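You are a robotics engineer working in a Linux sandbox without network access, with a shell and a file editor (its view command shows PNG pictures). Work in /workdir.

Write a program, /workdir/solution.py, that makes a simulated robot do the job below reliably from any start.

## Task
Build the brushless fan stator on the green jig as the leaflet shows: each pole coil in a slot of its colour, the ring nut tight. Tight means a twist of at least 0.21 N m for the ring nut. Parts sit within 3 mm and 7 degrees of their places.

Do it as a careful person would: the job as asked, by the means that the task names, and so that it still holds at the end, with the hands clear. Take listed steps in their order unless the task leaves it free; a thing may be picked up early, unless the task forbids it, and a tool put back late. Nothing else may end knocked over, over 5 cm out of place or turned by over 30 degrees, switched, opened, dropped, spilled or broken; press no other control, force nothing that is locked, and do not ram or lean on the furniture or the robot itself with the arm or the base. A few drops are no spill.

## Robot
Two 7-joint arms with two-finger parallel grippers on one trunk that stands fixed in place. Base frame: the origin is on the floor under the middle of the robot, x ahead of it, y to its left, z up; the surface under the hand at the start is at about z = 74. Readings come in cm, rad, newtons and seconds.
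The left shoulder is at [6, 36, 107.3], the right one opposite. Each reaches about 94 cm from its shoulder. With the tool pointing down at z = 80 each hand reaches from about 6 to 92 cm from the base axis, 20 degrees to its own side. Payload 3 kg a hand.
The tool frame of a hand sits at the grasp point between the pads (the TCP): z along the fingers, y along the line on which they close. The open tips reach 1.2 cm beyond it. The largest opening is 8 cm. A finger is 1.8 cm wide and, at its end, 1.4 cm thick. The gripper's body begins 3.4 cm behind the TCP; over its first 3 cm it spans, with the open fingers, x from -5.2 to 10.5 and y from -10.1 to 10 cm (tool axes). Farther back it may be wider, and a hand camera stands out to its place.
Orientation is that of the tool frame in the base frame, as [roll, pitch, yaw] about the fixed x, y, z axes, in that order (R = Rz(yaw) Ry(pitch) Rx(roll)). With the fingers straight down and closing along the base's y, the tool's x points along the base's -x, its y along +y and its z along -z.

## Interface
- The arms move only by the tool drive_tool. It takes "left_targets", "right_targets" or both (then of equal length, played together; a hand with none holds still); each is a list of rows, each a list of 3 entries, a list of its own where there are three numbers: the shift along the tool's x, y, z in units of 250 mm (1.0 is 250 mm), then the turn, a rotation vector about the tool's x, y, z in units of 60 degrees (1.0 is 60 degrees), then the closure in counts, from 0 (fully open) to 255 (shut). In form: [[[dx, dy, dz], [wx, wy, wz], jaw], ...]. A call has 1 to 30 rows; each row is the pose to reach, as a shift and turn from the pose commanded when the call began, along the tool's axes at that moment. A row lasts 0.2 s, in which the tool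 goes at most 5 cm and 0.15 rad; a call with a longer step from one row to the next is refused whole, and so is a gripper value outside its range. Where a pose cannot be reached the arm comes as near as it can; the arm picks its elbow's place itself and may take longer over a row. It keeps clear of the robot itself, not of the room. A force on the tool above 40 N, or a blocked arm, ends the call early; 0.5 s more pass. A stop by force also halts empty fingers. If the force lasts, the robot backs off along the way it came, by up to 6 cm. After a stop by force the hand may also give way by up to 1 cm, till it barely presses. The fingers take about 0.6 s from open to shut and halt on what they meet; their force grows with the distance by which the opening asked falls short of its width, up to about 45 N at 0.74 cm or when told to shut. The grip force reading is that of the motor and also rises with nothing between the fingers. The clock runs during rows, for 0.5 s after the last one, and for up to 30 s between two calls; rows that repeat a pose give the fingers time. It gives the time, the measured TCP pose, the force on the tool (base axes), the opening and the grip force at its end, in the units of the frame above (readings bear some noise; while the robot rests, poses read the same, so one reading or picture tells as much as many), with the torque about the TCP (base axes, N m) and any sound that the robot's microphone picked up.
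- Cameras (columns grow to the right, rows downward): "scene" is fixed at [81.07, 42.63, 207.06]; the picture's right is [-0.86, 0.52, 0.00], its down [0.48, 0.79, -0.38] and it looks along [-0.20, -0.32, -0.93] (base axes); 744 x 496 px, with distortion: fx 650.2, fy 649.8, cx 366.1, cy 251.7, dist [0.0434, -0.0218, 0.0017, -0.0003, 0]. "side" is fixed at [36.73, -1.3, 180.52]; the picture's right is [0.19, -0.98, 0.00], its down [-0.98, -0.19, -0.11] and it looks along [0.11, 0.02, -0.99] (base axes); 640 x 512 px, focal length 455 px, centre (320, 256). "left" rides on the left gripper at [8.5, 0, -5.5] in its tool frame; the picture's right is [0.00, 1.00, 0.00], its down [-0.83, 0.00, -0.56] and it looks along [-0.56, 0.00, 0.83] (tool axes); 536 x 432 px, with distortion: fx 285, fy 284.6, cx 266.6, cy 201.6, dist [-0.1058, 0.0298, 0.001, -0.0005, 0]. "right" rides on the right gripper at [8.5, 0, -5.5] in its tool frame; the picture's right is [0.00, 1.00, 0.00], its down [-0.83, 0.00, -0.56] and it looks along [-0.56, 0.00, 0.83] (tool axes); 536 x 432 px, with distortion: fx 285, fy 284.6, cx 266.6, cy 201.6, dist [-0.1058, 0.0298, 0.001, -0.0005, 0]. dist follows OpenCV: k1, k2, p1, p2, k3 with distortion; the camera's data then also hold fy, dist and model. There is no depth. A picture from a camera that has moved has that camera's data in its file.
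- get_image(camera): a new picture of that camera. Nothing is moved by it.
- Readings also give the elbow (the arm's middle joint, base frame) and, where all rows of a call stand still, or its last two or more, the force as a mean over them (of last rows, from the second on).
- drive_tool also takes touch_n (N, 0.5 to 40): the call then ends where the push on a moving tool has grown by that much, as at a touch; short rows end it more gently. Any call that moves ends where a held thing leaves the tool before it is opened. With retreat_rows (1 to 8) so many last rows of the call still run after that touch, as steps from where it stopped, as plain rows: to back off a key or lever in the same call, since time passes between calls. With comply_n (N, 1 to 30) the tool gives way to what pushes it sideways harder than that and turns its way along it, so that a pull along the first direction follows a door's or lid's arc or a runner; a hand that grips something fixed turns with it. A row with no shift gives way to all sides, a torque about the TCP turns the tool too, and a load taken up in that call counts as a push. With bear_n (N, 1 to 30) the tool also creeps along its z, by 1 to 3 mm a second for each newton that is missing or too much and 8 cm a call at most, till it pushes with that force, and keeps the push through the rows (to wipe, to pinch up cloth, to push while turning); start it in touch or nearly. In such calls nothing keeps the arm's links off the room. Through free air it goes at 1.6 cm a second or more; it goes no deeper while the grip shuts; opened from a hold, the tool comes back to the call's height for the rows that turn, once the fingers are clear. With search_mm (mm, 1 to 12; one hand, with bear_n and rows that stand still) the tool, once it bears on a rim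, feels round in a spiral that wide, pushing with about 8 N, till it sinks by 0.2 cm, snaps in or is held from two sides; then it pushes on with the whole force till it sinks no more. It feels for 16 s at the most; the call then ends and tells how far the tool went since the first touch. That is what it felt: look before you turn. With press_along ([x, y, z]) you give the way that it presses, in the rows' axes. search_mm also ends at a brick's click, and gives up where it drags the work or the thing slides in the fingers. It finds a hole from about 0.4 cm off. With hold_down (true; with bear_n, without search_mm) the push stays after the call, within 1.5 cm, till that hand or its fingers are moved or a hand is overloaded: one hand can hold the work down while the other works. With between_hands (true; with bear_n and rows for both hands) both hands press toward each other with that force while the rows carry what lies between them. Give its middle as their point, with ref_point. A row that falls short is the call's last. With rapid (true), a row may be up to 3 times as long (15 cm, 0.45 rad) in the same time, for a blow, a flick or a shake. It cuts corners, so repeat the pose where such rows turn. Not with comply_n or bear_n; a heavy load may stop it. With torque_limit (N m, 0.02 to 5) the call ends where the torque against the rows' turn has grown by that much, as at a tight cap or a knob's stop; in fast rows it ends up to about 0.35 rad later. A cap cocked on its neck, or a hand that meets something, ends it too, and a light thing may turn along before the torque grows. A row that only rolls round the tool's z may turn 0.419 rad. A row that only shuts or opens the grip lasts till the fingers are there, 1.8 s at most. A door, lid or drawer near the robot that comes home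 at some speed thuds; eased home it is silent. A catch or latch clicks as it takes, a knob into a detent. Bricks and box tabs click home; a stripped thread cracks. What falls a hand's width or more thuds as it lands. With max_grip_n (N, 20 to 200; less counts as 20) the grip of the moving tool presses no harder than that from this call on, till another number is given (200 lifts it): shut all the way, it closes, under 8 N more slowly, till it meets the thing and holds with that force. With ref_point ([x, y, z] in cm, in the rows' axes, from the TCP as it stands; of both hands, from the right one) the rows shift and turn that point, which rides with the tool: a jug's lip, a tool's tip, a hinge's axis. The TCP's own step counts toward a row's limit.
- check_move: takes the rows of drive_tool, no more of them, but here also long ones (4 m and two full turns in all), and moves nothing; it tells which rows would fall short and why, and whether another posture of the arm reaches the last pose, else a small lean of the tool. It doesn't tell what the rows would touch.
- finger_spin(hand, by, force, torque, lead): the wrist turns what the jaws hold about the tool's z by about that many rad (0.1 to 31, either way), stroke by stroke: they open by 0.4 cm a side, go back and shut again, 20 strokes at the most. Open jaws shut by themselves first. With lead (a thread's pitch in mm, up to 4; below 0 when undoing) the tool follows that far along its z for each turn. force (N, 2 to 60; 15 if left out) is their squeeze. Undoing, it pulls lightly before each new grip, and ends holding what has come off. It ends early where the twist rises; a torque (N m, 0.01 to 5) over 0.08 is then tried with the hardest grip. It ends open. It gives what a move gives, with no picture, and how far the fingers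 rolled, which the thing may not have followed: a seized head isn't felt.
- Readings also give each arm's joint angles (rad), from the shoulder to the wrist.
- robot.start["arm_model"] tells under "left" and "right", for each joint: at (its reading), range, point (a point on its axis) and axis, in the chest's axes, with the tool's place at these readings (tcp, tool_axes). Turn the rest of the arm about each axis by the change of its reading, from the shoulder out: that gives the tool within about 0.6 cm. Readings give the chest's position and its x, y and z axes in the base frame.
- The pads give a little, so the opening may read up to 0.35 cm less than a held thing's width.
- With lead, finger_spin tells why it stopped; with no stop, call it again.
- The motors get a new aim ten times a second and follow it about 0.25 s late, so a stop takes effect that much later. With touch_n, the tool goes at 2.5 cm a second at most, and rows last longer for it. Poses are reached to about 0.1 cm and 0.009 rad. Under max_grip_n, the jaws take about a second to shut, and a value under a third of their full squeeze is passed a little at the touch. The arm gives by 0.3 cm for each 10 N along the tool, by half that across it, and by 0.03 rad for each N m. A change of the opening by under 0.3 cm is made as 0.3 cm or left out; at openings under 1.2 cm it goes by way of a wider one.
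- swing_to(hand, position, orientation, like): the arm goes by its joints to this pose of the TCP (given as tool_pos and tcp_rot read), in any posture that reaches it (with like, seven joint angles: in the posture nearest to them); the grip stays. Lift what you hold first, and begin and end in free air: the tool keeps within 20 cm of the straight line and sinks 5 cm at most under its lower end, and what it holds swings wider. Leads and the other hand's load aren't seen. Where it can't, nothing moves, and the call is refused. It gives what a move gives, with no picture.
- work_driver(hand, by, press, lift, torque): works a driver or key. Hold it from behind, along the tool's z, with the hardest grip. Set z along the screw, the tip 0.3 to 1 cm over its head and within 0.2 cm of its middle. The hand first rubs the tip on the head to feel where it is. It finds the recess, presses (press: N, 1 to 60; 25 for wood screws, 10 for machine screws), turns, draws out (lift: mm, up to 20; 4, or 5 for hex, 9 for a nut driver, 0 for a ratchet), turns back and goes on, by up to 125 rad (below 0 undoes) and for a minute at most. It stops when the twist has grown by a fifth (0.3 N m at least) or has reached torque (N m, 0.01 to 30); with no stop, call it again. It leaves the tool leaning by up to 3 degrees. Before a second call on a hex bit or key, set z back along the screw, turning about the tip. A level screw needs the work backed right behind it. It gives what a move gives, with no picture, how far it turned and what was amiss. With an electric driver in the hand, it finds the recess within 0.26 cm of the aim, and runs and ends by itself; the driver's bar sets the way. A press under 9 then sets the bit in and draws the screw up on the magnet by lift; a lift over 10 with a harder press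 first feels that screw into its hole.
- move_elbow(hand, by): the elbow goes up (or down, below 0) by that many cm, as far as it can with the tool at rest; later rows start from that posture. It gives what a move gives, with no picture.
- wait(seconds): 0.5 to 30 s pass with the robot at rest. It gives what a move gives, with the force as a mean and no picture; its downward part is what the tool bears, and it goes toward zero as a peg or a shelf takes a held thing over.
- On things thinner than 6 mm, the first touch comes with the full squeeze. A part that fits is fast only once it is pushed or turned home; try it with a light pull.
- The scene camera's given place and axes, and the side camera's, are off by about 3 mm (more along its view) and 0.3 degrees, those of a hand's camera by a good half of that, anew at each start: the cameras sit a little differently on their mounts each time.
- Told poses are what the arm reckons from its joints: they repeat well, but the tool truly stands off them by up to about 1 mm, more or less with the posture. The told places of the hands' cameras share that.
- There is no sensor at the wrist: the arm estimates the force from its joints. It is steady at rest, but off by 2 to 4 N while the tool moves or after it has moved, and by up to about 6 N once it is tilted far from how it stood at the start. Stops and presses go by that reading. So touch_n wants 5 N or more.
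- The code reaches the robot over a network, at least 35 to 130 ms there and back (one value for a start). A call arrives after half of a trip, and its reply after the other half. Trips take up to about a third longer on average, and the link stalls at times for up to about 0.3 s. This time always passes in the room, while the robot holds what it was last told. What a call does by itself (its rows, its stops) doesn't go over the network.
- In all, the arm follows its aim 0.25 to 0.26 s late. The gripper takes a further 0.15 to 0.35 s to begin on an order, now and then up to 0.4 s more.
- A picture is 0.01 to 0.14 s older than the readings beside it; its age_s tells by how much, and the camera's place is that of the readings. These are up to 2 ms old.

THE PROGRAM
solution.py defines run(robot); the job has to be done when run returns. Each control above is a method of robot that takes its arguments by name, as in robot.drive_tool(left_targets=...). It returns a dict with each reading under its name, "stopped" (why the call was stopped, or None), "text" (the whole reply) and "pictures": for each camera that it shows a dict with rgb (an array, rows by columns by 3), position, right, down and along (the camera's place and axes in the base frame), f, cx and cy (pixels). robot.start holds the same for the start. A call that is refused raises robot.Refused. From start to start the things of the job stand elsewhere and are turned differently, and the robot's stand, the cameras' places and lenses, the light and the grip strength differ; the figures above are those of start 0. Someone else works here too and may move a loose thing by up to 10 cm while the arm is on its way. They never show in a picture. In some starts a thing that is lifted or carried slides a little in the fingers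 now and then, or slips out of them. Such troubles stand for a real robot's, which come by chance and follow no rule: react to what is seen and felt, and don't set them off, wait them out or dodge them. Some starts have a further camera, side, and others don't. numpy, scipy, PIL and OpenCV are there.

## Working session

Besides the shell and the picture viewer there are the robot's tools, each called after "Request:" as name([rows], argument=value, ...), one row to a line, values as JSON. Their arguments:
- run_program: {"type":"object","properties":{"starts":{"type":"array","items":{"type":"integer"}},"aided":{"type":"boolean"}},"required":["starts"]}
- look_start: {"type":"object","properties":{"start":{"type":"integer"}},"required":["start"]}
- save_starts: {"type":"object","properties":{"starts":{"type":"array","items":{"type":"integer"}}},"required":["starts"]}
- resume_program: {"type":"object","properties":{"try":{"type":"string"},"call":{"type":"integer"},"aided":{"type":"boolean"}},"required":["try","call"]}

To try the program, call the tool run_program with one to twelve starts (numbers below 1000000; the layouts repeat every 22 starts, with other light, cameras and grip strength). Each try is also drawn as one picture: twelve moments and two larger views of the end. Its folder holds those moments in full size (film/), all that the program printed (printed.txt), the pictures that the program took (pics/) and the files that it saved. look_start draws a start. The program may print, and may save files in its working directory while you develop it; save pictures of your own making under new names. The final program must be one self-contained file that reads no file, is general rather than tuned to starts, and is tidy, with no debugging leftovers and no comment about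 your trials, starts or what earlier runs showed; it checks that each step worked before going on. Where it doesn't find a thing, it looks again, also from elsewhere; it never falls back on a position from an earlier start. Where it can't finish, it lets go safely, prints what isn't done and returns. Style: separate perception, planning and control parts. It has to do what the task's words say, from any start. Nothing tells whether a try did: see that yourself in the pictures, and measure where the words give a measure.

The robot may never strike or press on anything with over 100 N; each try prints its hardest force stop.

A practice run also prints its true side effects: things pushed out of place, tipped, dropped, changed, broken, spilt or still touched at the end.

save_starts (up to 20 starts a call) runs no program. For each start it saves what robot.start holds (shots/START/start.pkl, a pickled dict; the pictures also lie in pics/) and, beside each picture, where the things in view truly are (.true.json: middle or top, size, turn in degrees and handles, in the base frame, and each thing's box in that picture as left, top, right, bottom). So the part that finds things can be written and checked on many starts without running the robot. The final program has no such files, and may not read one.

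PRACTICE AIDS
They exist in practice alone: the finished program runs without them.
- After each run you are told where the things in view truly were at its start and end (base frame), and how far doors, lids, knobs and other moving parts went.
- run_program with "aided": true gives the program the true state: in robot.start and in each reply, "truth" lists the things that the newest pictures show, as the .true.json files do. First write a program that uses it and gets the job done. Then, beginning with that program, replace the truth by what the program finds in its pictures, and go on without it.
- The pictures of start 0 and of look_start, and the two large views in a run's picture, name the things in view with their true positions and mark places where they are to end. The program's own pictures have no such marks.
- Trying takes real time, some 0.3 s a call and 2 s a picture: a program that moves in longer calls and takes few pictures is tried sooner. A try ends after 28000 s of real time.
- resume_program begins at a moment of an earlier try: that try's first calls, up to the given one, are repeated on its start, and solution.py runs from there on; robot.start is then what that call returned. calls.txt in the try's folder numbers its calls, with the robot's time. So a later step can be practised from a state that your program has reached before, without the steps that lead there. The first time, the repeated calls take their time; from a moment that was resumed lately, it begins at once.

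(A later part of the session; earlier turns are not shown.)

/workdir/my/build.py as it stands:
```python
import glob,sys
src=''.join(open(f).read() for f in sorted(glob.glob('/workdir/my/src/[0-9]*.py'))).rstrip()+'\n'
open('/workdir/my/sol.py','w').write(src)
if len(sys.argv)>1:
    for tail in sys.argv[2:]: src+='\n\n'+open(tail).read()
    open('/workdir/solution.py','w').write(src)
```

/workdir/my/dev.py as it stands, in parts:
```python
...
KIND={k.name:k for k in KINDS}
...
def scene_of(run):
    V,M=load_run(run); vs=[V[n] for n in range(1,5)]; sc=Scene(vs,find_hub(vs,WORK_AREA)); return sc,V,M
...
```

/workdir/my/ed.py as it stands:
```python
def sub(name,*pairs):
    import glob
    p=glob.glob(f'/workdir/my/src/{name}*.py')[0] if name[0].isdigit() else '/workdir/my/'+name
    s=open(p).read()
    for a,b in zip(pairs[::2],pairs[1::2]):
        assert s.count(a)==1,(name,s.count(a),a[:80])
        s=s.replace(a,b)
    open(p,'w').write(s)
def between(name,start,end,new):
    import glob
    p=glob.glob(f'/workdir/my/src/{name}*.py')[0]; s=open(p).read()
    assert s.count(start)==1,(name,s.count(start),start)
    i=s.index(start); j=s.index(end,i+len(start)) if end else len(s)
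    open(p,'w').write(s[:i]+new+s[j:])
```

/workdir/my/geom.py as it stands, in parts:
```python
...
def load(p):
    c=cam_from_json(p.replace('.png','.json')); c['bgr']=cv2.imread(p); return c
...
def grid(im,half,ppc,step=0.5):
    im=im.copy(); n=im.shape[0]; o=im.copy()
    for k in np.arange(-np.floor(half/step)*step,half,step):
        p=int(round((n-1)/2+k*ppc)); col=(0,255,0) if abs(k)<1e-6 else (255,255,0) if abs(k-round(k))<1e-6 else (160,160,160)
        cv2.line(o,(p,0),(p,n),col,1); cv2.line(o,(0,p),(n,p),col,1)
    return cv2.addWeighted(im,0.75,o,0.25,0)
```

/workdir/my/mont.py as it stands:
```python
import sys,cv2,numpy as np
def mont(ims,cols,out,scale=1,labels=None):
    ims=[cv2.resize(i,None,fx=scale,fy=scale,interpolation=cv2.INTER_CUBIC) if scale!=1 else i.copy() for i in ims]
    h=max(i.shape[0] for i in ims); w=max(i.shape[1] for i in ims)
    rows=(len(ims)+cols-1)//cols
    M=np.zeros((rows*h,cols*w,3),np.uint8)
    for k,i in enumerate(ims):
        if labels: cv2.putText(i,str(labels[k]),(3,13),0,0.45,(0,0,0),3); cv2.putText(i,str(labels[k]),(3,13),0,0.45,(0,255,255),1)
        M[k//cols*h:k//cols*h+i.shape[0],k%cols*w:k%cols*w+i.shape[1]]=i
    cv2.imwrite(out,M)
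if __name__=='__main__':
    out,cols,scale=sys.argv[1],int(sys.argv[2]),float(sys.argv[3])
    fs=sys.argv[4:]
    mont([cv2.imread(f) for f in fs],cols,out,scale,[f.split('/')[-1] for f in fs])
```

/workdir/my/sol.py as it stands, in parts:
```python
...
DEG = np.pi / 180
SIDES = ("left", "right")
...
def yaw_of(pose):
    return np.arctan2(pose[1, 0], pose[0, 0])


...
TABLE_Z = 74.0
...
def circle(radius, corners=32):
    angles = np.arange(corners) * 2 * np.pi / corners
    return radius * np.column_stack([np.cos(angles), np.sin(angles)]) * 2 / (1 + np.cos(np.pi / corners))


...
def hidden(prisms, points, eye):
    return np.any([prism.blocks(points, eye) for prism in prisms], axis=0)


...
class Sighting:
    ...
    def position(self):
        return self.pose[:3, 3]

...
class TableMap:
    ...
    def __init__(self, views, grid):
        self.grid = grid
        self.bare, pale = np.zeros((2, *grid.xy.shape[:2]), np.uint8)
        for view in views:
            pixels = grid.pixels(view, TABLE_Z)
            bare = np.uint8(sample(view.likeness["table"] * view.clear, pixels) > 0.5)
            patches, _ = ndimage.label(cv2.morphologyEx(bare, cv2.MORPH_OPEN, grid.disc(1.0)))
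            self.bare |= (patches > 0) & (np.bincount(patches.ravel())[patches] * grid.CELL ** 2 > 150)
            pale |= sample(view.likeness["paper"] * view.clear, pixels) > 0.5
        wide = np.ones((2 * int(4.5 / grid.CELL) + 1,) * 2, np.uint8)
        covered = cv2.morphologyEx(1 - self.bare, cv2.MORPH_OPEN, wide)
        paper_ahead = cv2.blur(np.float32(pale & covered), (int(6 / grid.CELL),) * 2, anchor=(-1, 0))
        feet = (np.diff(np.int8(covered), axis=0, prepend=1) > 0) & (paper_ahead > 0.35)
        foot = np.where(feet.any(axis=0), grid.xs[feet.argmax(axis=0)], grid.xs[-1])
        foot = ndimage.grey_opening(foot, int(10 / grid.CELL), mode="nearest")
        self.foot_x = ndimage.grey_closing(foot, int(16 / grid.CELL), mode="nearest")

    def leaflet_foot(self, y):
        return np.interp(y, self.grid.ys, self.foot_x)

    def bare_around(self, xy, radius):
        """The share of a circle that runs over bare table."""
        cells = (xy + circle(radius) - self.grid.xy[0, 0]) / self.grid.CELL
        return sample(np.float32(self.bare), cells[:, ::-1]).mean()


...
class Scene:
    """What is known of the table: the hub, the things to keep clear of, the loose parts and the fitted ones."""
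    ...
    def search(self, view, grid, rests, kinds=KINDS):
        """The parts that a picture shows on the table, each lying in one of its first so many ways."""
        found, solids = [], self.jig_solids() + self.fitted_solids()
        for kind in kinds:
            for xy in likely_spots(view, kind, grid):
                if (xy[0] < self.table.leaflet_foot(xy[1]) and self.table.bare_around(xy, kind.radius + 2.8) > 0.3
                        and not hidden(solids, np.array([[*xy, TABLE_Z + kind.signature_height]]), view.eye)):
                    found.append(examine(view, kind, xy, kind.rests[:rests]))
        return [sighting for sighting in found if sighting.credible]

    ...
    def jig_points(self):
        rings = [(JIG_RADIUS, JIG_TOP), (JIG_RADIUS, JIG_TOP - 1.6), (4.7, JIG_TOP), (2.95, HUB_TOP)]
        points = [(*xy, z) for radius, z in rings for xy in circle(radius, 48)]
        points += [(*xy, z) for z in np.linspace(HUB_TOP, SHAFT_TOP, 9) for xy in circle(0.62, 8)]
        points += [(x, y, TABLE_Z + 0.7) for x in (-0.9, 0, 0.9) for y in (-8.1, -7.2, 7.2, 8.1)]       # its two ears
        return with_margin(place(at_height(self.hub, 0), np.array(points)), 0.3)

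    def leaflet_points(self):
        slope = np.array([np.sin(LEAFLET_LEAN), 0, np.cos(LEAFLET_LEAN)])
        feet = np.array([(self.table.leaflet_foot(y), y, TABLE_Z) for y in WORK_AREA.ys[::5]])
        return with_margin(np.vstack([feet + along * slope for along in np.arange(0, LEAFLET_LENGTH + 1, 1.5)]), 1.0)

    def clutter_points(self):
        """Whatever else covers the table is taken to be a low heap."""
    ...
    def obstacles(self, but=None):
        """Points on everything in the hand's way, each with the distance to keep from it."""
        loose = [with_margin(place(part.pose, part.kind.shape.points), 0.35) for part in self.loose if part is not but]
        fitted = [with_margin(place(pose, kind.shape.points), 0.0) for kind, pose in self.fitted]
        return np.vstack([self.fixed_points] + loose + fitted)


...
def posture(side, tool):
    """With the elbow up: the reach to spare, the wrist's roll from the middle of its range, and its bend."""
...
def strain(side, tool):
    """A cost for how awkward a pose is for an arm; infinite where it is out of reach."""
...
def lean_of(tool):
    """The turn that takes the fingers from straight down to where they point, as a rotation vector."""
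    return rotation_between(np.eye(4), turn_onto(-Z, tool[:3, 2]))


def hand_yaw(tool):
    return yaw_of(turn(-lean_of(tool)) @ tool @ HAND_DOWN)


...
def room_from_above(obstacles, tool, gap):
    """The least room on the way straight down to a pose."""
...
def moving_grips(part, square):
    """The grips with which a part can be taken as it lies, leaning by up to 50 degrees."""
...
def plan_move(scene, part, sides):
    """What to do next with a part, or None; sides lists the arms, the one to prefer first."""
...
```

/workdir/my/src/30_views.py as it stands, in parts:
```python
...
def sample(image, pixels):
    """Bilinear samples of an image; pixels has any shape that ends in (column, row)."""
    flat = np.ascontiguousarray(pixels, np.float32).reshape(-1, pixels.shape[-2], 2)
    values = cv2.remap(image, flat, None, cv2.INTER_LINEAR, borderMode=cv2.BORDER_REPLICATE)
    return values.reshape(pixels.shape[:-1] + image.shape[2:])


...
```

View /workdir/my/a.png

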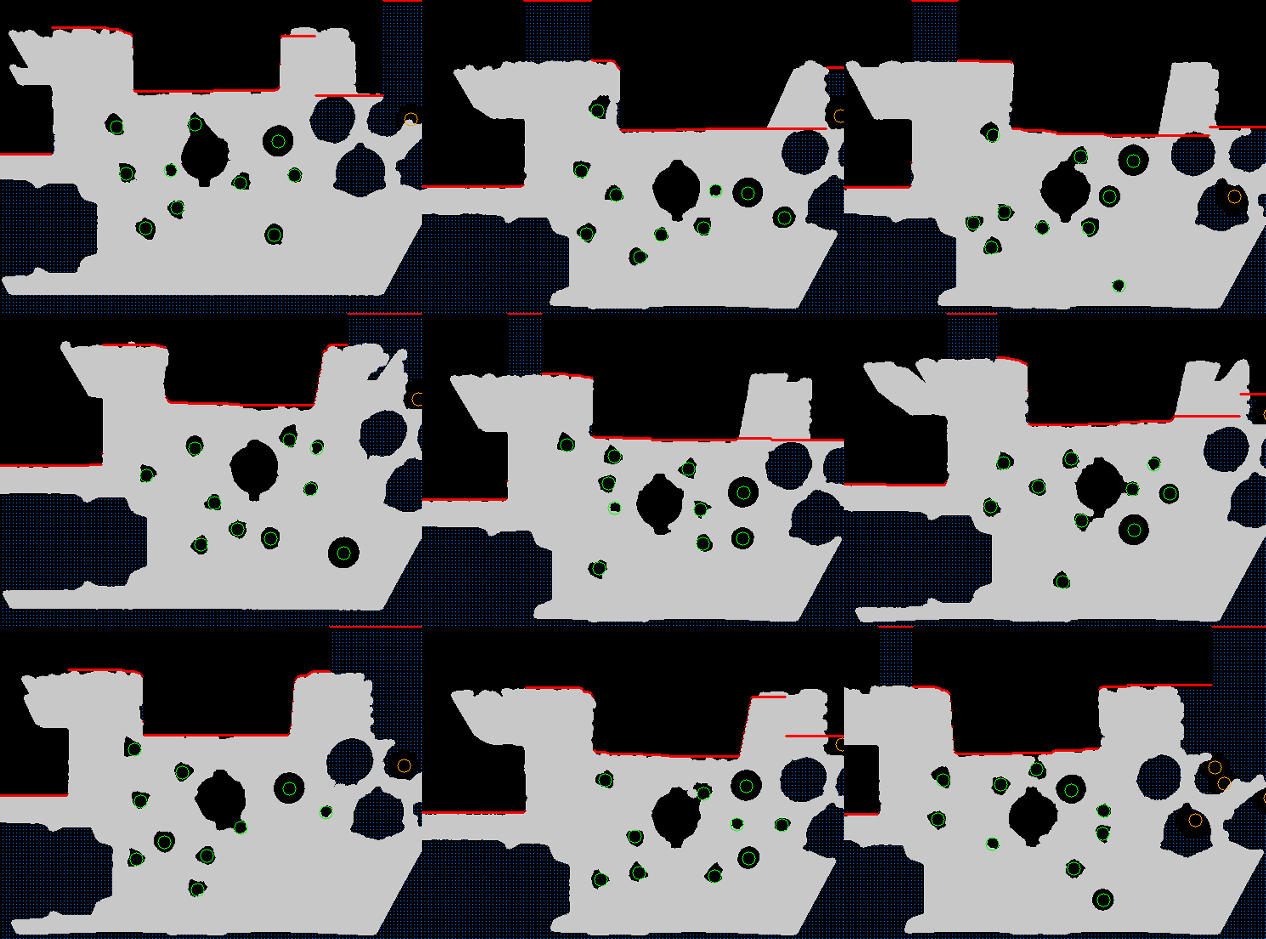

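```bash
cd /workdir/my && python3 - <<'E'
from ed import *
sub('35','''        wide = np.ones((2 * int(4.5 / grid.CELL) + 1,) * 2, np.uint8)
        covered = cv2.morphologyEx(1 - self.bare, cv2.MORPH_OPEN, wide)
        paper_ahead = cv2.blur(np.float32(pale & covered), (int(6 / grid.CELL),) * 2, anchor=(-1, 0))
        feet = (np.diff(np.int8(covered), axis=0, prepend=1) > 0) & (paper_ahead > 0.35)
''','''        large = np.ones((int(15 / grid.CELL) + 1, int(9 / grid.CELL) + 1), np.uint8)
        self.covered = cv2.morphologyEx(1 - self.bare, cv2.MORPH_OPEN, large)
        paper_ahead = cv2.blur(np.float32(pale & self.covered), (int(6 / grid.CELL),) * 2, anchor=(-1, 0))
        feet = (np.diff(np.int8(self.covered), axis=0, prepend=1) > 0) & (paper_ahead > 0.35)
''','''    def bare_around(self, xy, radius):
        """The share of a circle that runs over bare table."""
        cells = (xy + circle(radius) - self.grid.xy[0, 0]) / self.grid.CELL
        return sample(np.float32(self.bare), cells[:, ::-1]).mean()
''','''    def share(self, layer, points):
        return sample(np.float32(layer), ((points - self.grid.xy[0, 0]) / self.grid.CELL)[:, ::-1]).mean()

    def could_hold(self, xy, radius):
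        """Whether a real part may lie at a spot: not one printed on a leaflet, or a patch of some larger thing."""
        printed = xy[0] > self.leaflet_foot(xy[1]) and self.share(self.covered, xy[None]) > 0.5
        return not printed and self.share(self.bare, xy + circle(radius + 2.8)) > 0.3
''')
sub('40','''                if (xy[0] < self.table.leaflet_foot(xy[1]) and self.table.bare_around(xy, kind.radius + 2.8) > 0.3
                        and not hidden(solids, np.array([[*xy, TABLE_Z + kind.signature_height]]), view.eye)):
''','''                spot = np.array([[*xy, TABLE_Z + kind.signature_height]])
                if self.table.could_hold(xy, kind.radius) and not hidden(solids, spot, view.eye):
''')
E
cat >> dev.py <<'E'
def cached_scene(run,fresh=False):
    f=f'/tmp/sc_{run}.pkl'
    if fresh or not os.path.exists(f):
        sc=scene_of(run)[0]; pickle.dump(dict(hub=sc.hub,table=sc.table,loose=[(p.kind.name,p.pose,p.quality) for p in sc.loose]),open(f,'wb'))
    d=pickle.load(open(f,'rb')); sc=Scene.__new__(Scene); sc.hub=d['hub']; sc.table=d['table']; sc.fitted=[]; sc.mishaps=[]
    sc.loose=[Sighting(KIND[k],P,np.zeros(3),1,q,1) for k,P,q in d['loose']]
    sc.fixed_points=np.vstack([sc.jig_points(),sc.leaflet_points(),sc.clutter_points()]); return sc
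E
python3 build.py; cat > t9.py <<'E'
from dev import *
for run,xy in (('011_start17',(89.4,6.3)),('011_start5',(85.5,.7))):
    sc=cached_scene(run); p=min(sc.loose,key=lambda p:np.linalg.norm(p.position[:2]-xy)); print(run,p.position,yaw_of(p.pose)/DEG, sc.table.leaflet_foot(np.arange(-4,12,2.)))
    ob=sc.obstacles(but=p)
    for sq in (True,False):
        R=[]
        for g in moving_grips(p,sq):
            pick=p.pose@g.pose
            for s in SIDES:
                if np.isfinite(strain(s,pick)): R.append((round(room_from_above(ob,pick,g.width+1.4),2),s,round(hand_yaw(pick)/DEG),(lean_of(pick)/DEG).round().tolist(),round(g.width,1),round(pick[2,3],1),round(posture(s,pick)[0],1)))
        print(sq,len(R),*sorted(R,reverse=True)[:4],sep='\n  ')
    m=plan_move(sc,p,SIDES); print(m and (m.side,m.goal[:3,3]))
E
python3 t9.py | sed 's/np.float64//g'
```

```text
011_start17 [89.494  6.257 75.49 ] -94.71223449802636 [ 83.75  83.75 102.   104.   104.   104.   104.25 121.75]
True
  0
False
  1
  ((-0.94), 'left', 180, [-0.0, -40.0, 0.0], (4.0), (76.4), (0.6))
None
011_start5 [85.475  0.525 75.49 ] -157.73522711550174 [95. 95. 95. 95. 95. 95. 95. 95.]
True
  2
  ((-0.9), 'left', 112, [-46.0, -19.0, 0.0], 4.0, (76.3), (0.7))
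  ((-1.16), 'left', 112, [-46.0, -19.0, 0.0], 4.0, (76.1), (0.5))
False
  81
  ((-0.9), 'left', 165, [-8.0, -29.0, 0.0], (4.4), (76.6), (1.4))
  ((-0.98), 'left', 150, [-12.0, -22.0, 0.0], (4.5), (76.6), (0.6))
  ((-0.98), 'left', -30, [-12.0, -22.0, 0.0], (4.5), (76.6), (0.6))
  ((-1.12), 'left', -15, [-8.0, -29.0, 0.0], (4.4), (76.6), (1.4))
None
```

```bash
cd /workdir/my; ls; wc -l src/*.py; cat src/10_base.py src/20_shapes.py
```

```text
a.png
b.png
build.py
cal4.npy
collect.py
dev.py
ed.py
explib.py
geom.py
layouts.pkl
log.py
mont.py
rep.py
scenes0.png
scenes12.png
scenes18.png
scenes6.png
sol.py
src
t1.py
t10.py
t11.py
t2.py
t3.py
t4.py
t5.py
t6.py
t7.py
t8.py
t9.py
   89 src/10_base.py
  226 src/20_shapes.py
  149 src/30_views.py
  207 src/35_find.py
   99 src/40_scene.py
   76 src/50_reach.py
  270 src/60_plan.py
   88 src/70_arm.py
  283 src/80_job.py
 1487 total
"""Builds the brushless fan stator on the green jig, in the order of the leaflet.

Lengths are in cm and angles in rad. A pose is a 4 x 4 matrix, in the base frame unless its name says otherwise.
The file has five parts: shapes, perception, planning, control and the job itself.
"""
import copy
import itertools
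from dataclasses import dataclass, replace
from functools import cached_property

import cv2
import numpy as np
from scipy import ndimage
from scipy.spatial import cKDTree
from scipy.spatial.transform import Rotation

X, Y, Z = np.eye(3)
DEG = np.pi / 180
SIDES = ("left", "right")


def shift(x=0.0, y=0.0, z=0.0):
    pose = np.eye(4)
    pose[:3, 3] = x, y, z
    return pose


def turn(rotation_vector):
    pose = np.eye(4)
    pose[:3, :3] = cv2.Rodrigues(np.asarray(rotation_vector, float))[0]
    return pose


def frame(x_axis, y_axis, z_axis, origin=(0, 0, 0)):
    pose = np.eye(4)
    pose[:3] = np.column_stack([x_axis, y_axis, z_axis, origin])
    return pose


def inverse(pose):
    return frame(*pose[:3, :3], -pose[:3, 3] @ pose[:3, :3])


def place(pose, points):
    return points @ pose[:3, :3].T + pose[:3, 3]


def moved_to(pose, origin):
    return frame(*pose[:3, :3].T, origin)


def rotation_between(first, second):
    """The rotation vector, in the first pose's axes, that turns it into the second."""
    return Rotation.from_matrix(first[:3, :3].T @ second[:3, :3]).as_rotvec()


def angle_between(first, second):
    return np.linalg.norm(rotation_between(first, second))


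def distance_between(first, second):
    return np.linalg.norm(first[:3, 3] - second[:3, 3])


def tilt_of(pose):
    return np.arccos(np.clip(pose[2, 2], -1, 1))


def yaw_of(pose):
    return np.arctan2(pose[1, 0], pose[0, 0])


def unit(vectors):
    return vectors / (np.linalg.norm(vectors, axis=-1, keepdims=True) + 1e-12)


def wrapped(angle, period=2 * np.pi):
    return (angle + period / 2) % period - period / 2


def turn_onto(source, target):
    """The least turn that takes one unit vector onto another."""
    axis = np.cross(source, target)
    return turn(unit(axis) * np.arctan2(np.linalg.norm(axis), source @ target))


def ramp(value, low, high):
    return np.clip((value - low) / (high - low), 0, 1)


# ======================================================================================================================
# Shapes: the parts as the leaflet draws them, the jig and the hand
# ======================================================================================================================

TABLE_Z = 74.0
JIG_RADIUS, JIG_TOP = 6.4, 77.2
HUB_TOP, SHAFT_TOP = 79.6, 85.25
LEAFLET_WIDTH, LEAFLET_LENGTH, LEAFLET_LEAN = 42.0, 30.0, 30 * DEG
COLOURS = ("red", "yellow", "blue")
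SLOT_COLOURS = COLOURS * 2      # counterclockwise from the hub's x axis, 60 degrees apart
THREAD_PITCH_MM = 1.75


def rectangle(x_from, x_to, half_width):
    return [(x_from, -half_width), (x_to, -half_width), (x_to, half_width), (x_from, half_width)]


def trapezoid(x_from, half_width_from, x_to, half_width_to):
    return [(x_from, -half_width_from), (x_to, -half_width_to), (x_to, half_width_to), (x_from, half_width_from)]


def circle(radius, corners=32):
    angles = np.arange(corners) * 2 * np.pi / corners
    return radius * np.column_stack([np.cos(angles), np.sin(angles)]) * 2 / (1 + np.cos(np.pi / corners))


def spread(start, end, spacing):
    """Evenly spaced points between two points, the ends left out."""
    count = max(1, round(np.linalg.norm(np.subtract(end, start)) / spacing))
    return start + np.subtract(end, start) * ((np.arange(count) + 0.5) / count)[:, None]


class Prism:
    """A convex solid: a counterclockwise outline drawn out along z, then put at a pose. It may have a bore."""

    def __init__(self, material, outline, low, high, at=np.eye(4), bore=0.0, outlined=True):
        self.material, self.outline, self.low, self.high = material, np.array(outline, float), low, high
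        self.at, self.bore, self.outlined = at, bore, outlined
        along = unit(np.roll(self.outline, -1, axis=0) - self.outline)
        self.sides = np.column_stack([along[:, 1], -along[:, 0], np.zeros(len(along))])
        self.side_offsets = np.sum(self.sides[:, :2] * self.outline, axis=1)
        self.normals = np.vstack([self.sides, Z, -Z]) @ at[:3, :3].T
        self.offsets = np.r_[self.side_offsets, high, -low] + self.normals @ at[:3, 3]
        self.corners = place(at, np.array([(*xy, z) for z in (low, high) for xy in self.outline]))

    def blocks(self, points, eye):
        """Which of the points lie inside the solid, or behind it as seen from the eye."""
        depth = self.offsets - 0.004 - points @ self.normals.T
        rate = unit(eye - points) @ self.normals.T
        limit = depth / np.where(np.abs(rate) < 1e-9, 1e-9, rate)
        enters = np.where(rate < 0, limit, 0).max(axis=1)
        leaves = np.where(rate >= 0, limit, np.inf).min(axis=1)
        return enters < leaves

    def edges(self, spacing):
        """Rows of point, tangent, the normals of the two faces that meet there, and whether they form a crease."""
        rows = []
        rims = [(self.outline, 1)] + ([(circle(self.bore, 16), -1)] if self.bore else [])
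        for outline, outward in rims:
            for start, end in zip(outline, np.roll(outline, -1, axis=0)):
                tangent = unit(np.r_[end - start, 0])
                side = outward * np.cross(tangent, Z)
                for z, face in ((self.low, -Z), (self.high, Z)):
                    points = spread(np.r_[start, z], np.r_[end, z], spacing)
                    rows += [(point, tangent, face, side if outward > 0 else face, True) for point in points]
        if self.high - self.low > spacing:
            for corner, side, before in zip(self.outline, self.sides, np.roll(self.sides, 1, axis=0)):
                points = spread(np.r_[corner, self.low], np.r_[corner, self.high], spacing)
                rows += [(point, Z, side, before, side @ before < 0.6) for point in points]
        points, *directions, crease = map(np.array, zip(*rows))
        return (place(self.at, points), *(d @ self.at[:3, :3].T for d in directions), crease)

    def surface(self, spacing):
        """Rows of point, normal and the area that the point stands for."""
        rows = []
        low, high = self.outline.min(axis=0), self.outline.max(axis=0)
        xs, ys = (spread([a], [b], spacing)[:, 0] for a, b in zip(low, high))
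        cell = np.prod(high - low) / len(xs) / len(ys)
        for xy in itertools.product(xs, ys):
            if np.all(self.sides[:, :2] @ xy < self.side_offsets) and np.hypot(*xy) >= self.bore:
                rows += [((*xy, self.high), Z, cell), ((*xy, self.low), -Z, cell)]
        heights = spread([self.low], [self.high], spacing)[:, 0]
        for start, end, side in zip(self.outline, np.roll(self.outline, -1, axis=0), self.sides):
            line = spread(start, end, spacing)
            cell = np.linalg.norm(end - start) * (self.high - self.low) / len(line) / len(heights)
            rows += [((*xy, z), side, cell) for xy in line for z in heights]
        points, normals, areas = map(np.array, zip(*rows))
        return place(self.at, points), normals @ self.at[:3, :3].T, areas


def block(low, high, at):
    outline = [(low[0], low[1]), (high[0], low[1]), (high[0], high[1]), (low[0], high[1])]
    return Prism("any", outline, low[2], high[2], at)


def hidden(prisms, points, eye):
    return np.any([prism.blocks(points, eye) for prism in prisms], axis=0)


class Shape:
    """A thing made of prisms, with sample points on its edges and on its faces."""

    def __init__(self, prisms, spacing=0.2):
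        self.prisms, self.spacing = prisms, spacing
        self.corners = np.vstack([prism.corners for prism in prisms])
        self.bounds = np.array([self.corners.min(axis=0), self.corners.max(axis=0)])
        edges = [prism.edges(spacing) for prism in prisms if prism.outlined]
        self.edge_points, self.tangents, self.face_a, self.face_b, self.crease = map(np.concatenate, zip(*edges))
        faces = [prism.surface(1.75 * spacing) for prism in prisms]
        self.face_points, self.face_normals, self.face_areas = map(np.concatenate, zip(*faces))
        self.face_materials = np.concatenate([[p.material] * len(f[0]) for p, f in zip(prisms, faces)])
        self.points = np.vstack([self.corners, self.face_points[::5]])

    def edges_seen_from(self, eye):
        sight = eye - self.edge_points
        front_a, front_b = np.sum(sight * self.face_a, axis=1) > 0, np.sum(sight * self.face_b, axis=1) > 0
        index = np.flatnonzero((front_a != front_b) | (self.crease & front_a))
        index = index[~hidden(self.prisms, self.edge_points[index], eye)]
        return self.edge_points[index], self.tangents[index]

    def faces_seen_from(self, eye):
        """Points, their materials and their areas square to the line of sight."""
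        facing = np.sum(unit(eye - self.face_points) * self.face_normals, axis=1)
        index = np.flatnonzero(facing > 0.1)
        index = index[~hidden(self.prisms, self.face_points[index], eye)]
        return self.face_points[index], self.face_materials[index], (self.face_areas * facing)[index]


def coil_shape(colour):
    """x runs from the dovetail to the pole shoe; the coloured band lies over the top."""
    def winding(half_width, bottom, top, bevel=0.15):
        return [(-half_width + bevel, bottom), (half_width - bevel, bottom), (half_width, bottom + bevel),
                (half_width, top - bevel), (half_width - bevel, top), (-half_width + bevel, top),
                (-half_width, top - bevel), (-half_width, bottom + bevel)]

    along_x = frame(Y, Z, X)
    shoe = [(np.sqrt(6.0 ** 2 - y ** 2) - 4.0, y) for y in np.linspace(-2.28, 2.28, 10)]
    return Shape([
        Prism("steel", trapezoid(-2.0, 0.5, -1.0, 0.33), -0.7, 0.7),
        Prism("steel", rectangle(-1.0, -0.8, 0.33), -0.7, 0.7),
        Prism(colour, rectangle(-0.8, -0.63, 1.325), -1.49, 1.49),
        Prism("copper", winding(1.22, -1.4, 1.4), -0.63, 1.28, along_x),
        Prism(colour, winding(1.28, 0.1, 1.45), -0.06, 0.71, along_x),
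        Prism(colour, rectangle(1.28, 1.45, 1.325), -1.49, 1.49),
        Prism("steel", [(1.45, -2.25)] + shoe + [(1.45, 2.25)], -0.7, 0.7)])


def hub_shape():
    """The origin is the middle of the hub's top, and x points at a red slot."""
    prisms = [Prism("steel", circle(0.85, 16), 0, 3.9, outlined=False),
              Prism("steel", circle(0.7, 16), 3.9, SHAFT_TOP - HUB_TOP, outlined=False)]
    for slot, colour in enumerate(SLOT_COLOURS):
        prisms.append(Prism(colour, trapezoid(1.055, 0.384, 1.915, 0.742), 0.05, 0.06, turn(Z * slot * 60 * DEG)))
    return Shape(prisms, spacing=0.1)


def board_shape():
    """x points at a chip."""
    chips = [Prism("black", rectangle(2.35, 3.05, 0.35), -0.54, -0.4, turn(Z * k * 60 * DEG)) for k in range(6)]
    return Shape([Prism("board", circle(4.2), -0.7, -0.54), Prism("black", circle(1.2), -0.54, 0.7, bore=0.8), *chips],
                 spacing=0.3)


@dataclass(frozen=True, eq=False)
class Kind:
    """A kind of part. Its pose has the origin at its middle, and z up when it stands as it is to be fitted."""
    name: str
    shape: Shape
    signature: str          # the material that tells it from the other things
    radius: float           # of the patch of that material
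    period: float           # the turn about z after which it looks the same; 0 if round
    rests: tuple            # the directions that can point down when it lies on a table, the right one first
    seat_z: float           # the height of its middle in the finished stator
    width: float            # as the fingers hold it for fitting

    @property
    def is_coil(self):
        return self.signature in COLOURS

    @property
    def signature_height(self):
        return 1.9 if self.is_coil else 0.7

    def resting(self, rest, yaw, xy, floor=TABLE_Z):
        pose = turn(Z * yaw) @ (turn(X * np.pi) if rest[2] > 0.99 else turn_onto(unit(np.array(rest, float)), -Z))
        return shift(*xy, floor - place(pose, self.shape.corners)[:, 2].min()) @ pose


COIL_RESTS = (-Z, X, (-0.38, 0.925, 0), (-0.38, -0.925, 0), -X, Z)
COILS = [Kind(f"{colour} coil", coil_shape(colour), colour, 1.4, 360 * DEG, COIL_RESTS, 78.9, 2.67)
         for colour in COLOURS]
DISC = Kind("clamp disc", Shape([Prism("steel", circle(2.9), -0.7, -0.45, bore=0.8),
                                 Prism("steel", circle(1.3), -0.45, 0.7, bore=0.8)], spacing=0.25),
            "steel", 2.6, 0, (-Z, Z), 80.3, 2.5)
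SPACER = Kind("nylon spacer", Shape([Prism("white", circle(1.28), -0.6, 0.6, bore=0.8)]),
              "white", 1.3, 0, (-Z, X), 81.6, 2.4)
BOARD = Kind("driver board", board_shape(), "board", 3.8, 60 * DEG, (-Z, Z), 82.9, 2.25)
NUT = Kind("ring nut", Shape([Prism("brass", circle(1.45), -0.47, 0.72, bore=0.62),
                              Prism("brass", circle(0.9), -0.73, -0.47, bore=0.62, outlined=False)]),
           "brass", 1.4, 0, (-Z, X, Z), 84.33, 2.93)
KINDS = COILS + [DISC, SPACER, BOARD, NUT]
LEAFLET_ORDER = [coil for coil in COILS for _ in range(2)] + [DISC, SPACER, BOARD, NUT]
HUB = hub_shape()

CAMERA_IN_TOOL = frame(Y, unit(np.array([-0.8268, 0, -0.5625])), unit(np.array([-0.5625, 0, 0.8268])), (8.5, 0, -5.5))
FULL_GAP = 8.0


def hand_boxes(gap):
    """The hand as boxes along the tool's axes, each a lower and an upper corner; the first two are the pads."""
    def both_fingers(inner, outer, back, front):
        inner, outer = gap / 2 + inner, gap / 2 + outer
        return [[(-0.9, inner, back), (0.9, outer, front)], [(-0.9, -outer, back), (0.9, -inner, front)]]

    fingers = both_fingers(0, 1.5, -0.7, 1.2) + both_fingers(0.3, 2.2, -1.6, -0.7) + both_fingers(0.3, 2.7, -3.4, -1.6)
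    return np.array(fingers + [
        [(-1.5, -10.2, -4.0), (1.5, 10.2, -3.4)],       # body, widening toward the wrist
        [(-1.9, -10.2, -6.5), (1.9, 10.2, -4.0)],
        [(-2.5, -10.2, -11.0), (2.5, 10.2, -6.5)],
        [(-5.3, -1.7, -8.6), (-1.9, 1.7, -4.4)],        # box at the back
        [(2.0, -0.7, -10.0), (8.2, 0.7, -6.8)],         # camera stalk
        [(7.7, -1.4, -8.5), (11.0, 1.4, -4.9)],         # camera
        [(-4.7, -4.7, -28.0), (4.7, 4.7, -11.0)],       # wrist
        [(-3.0, -9.2, -16.5), (3.0, 9.2, -11.0)]])
```

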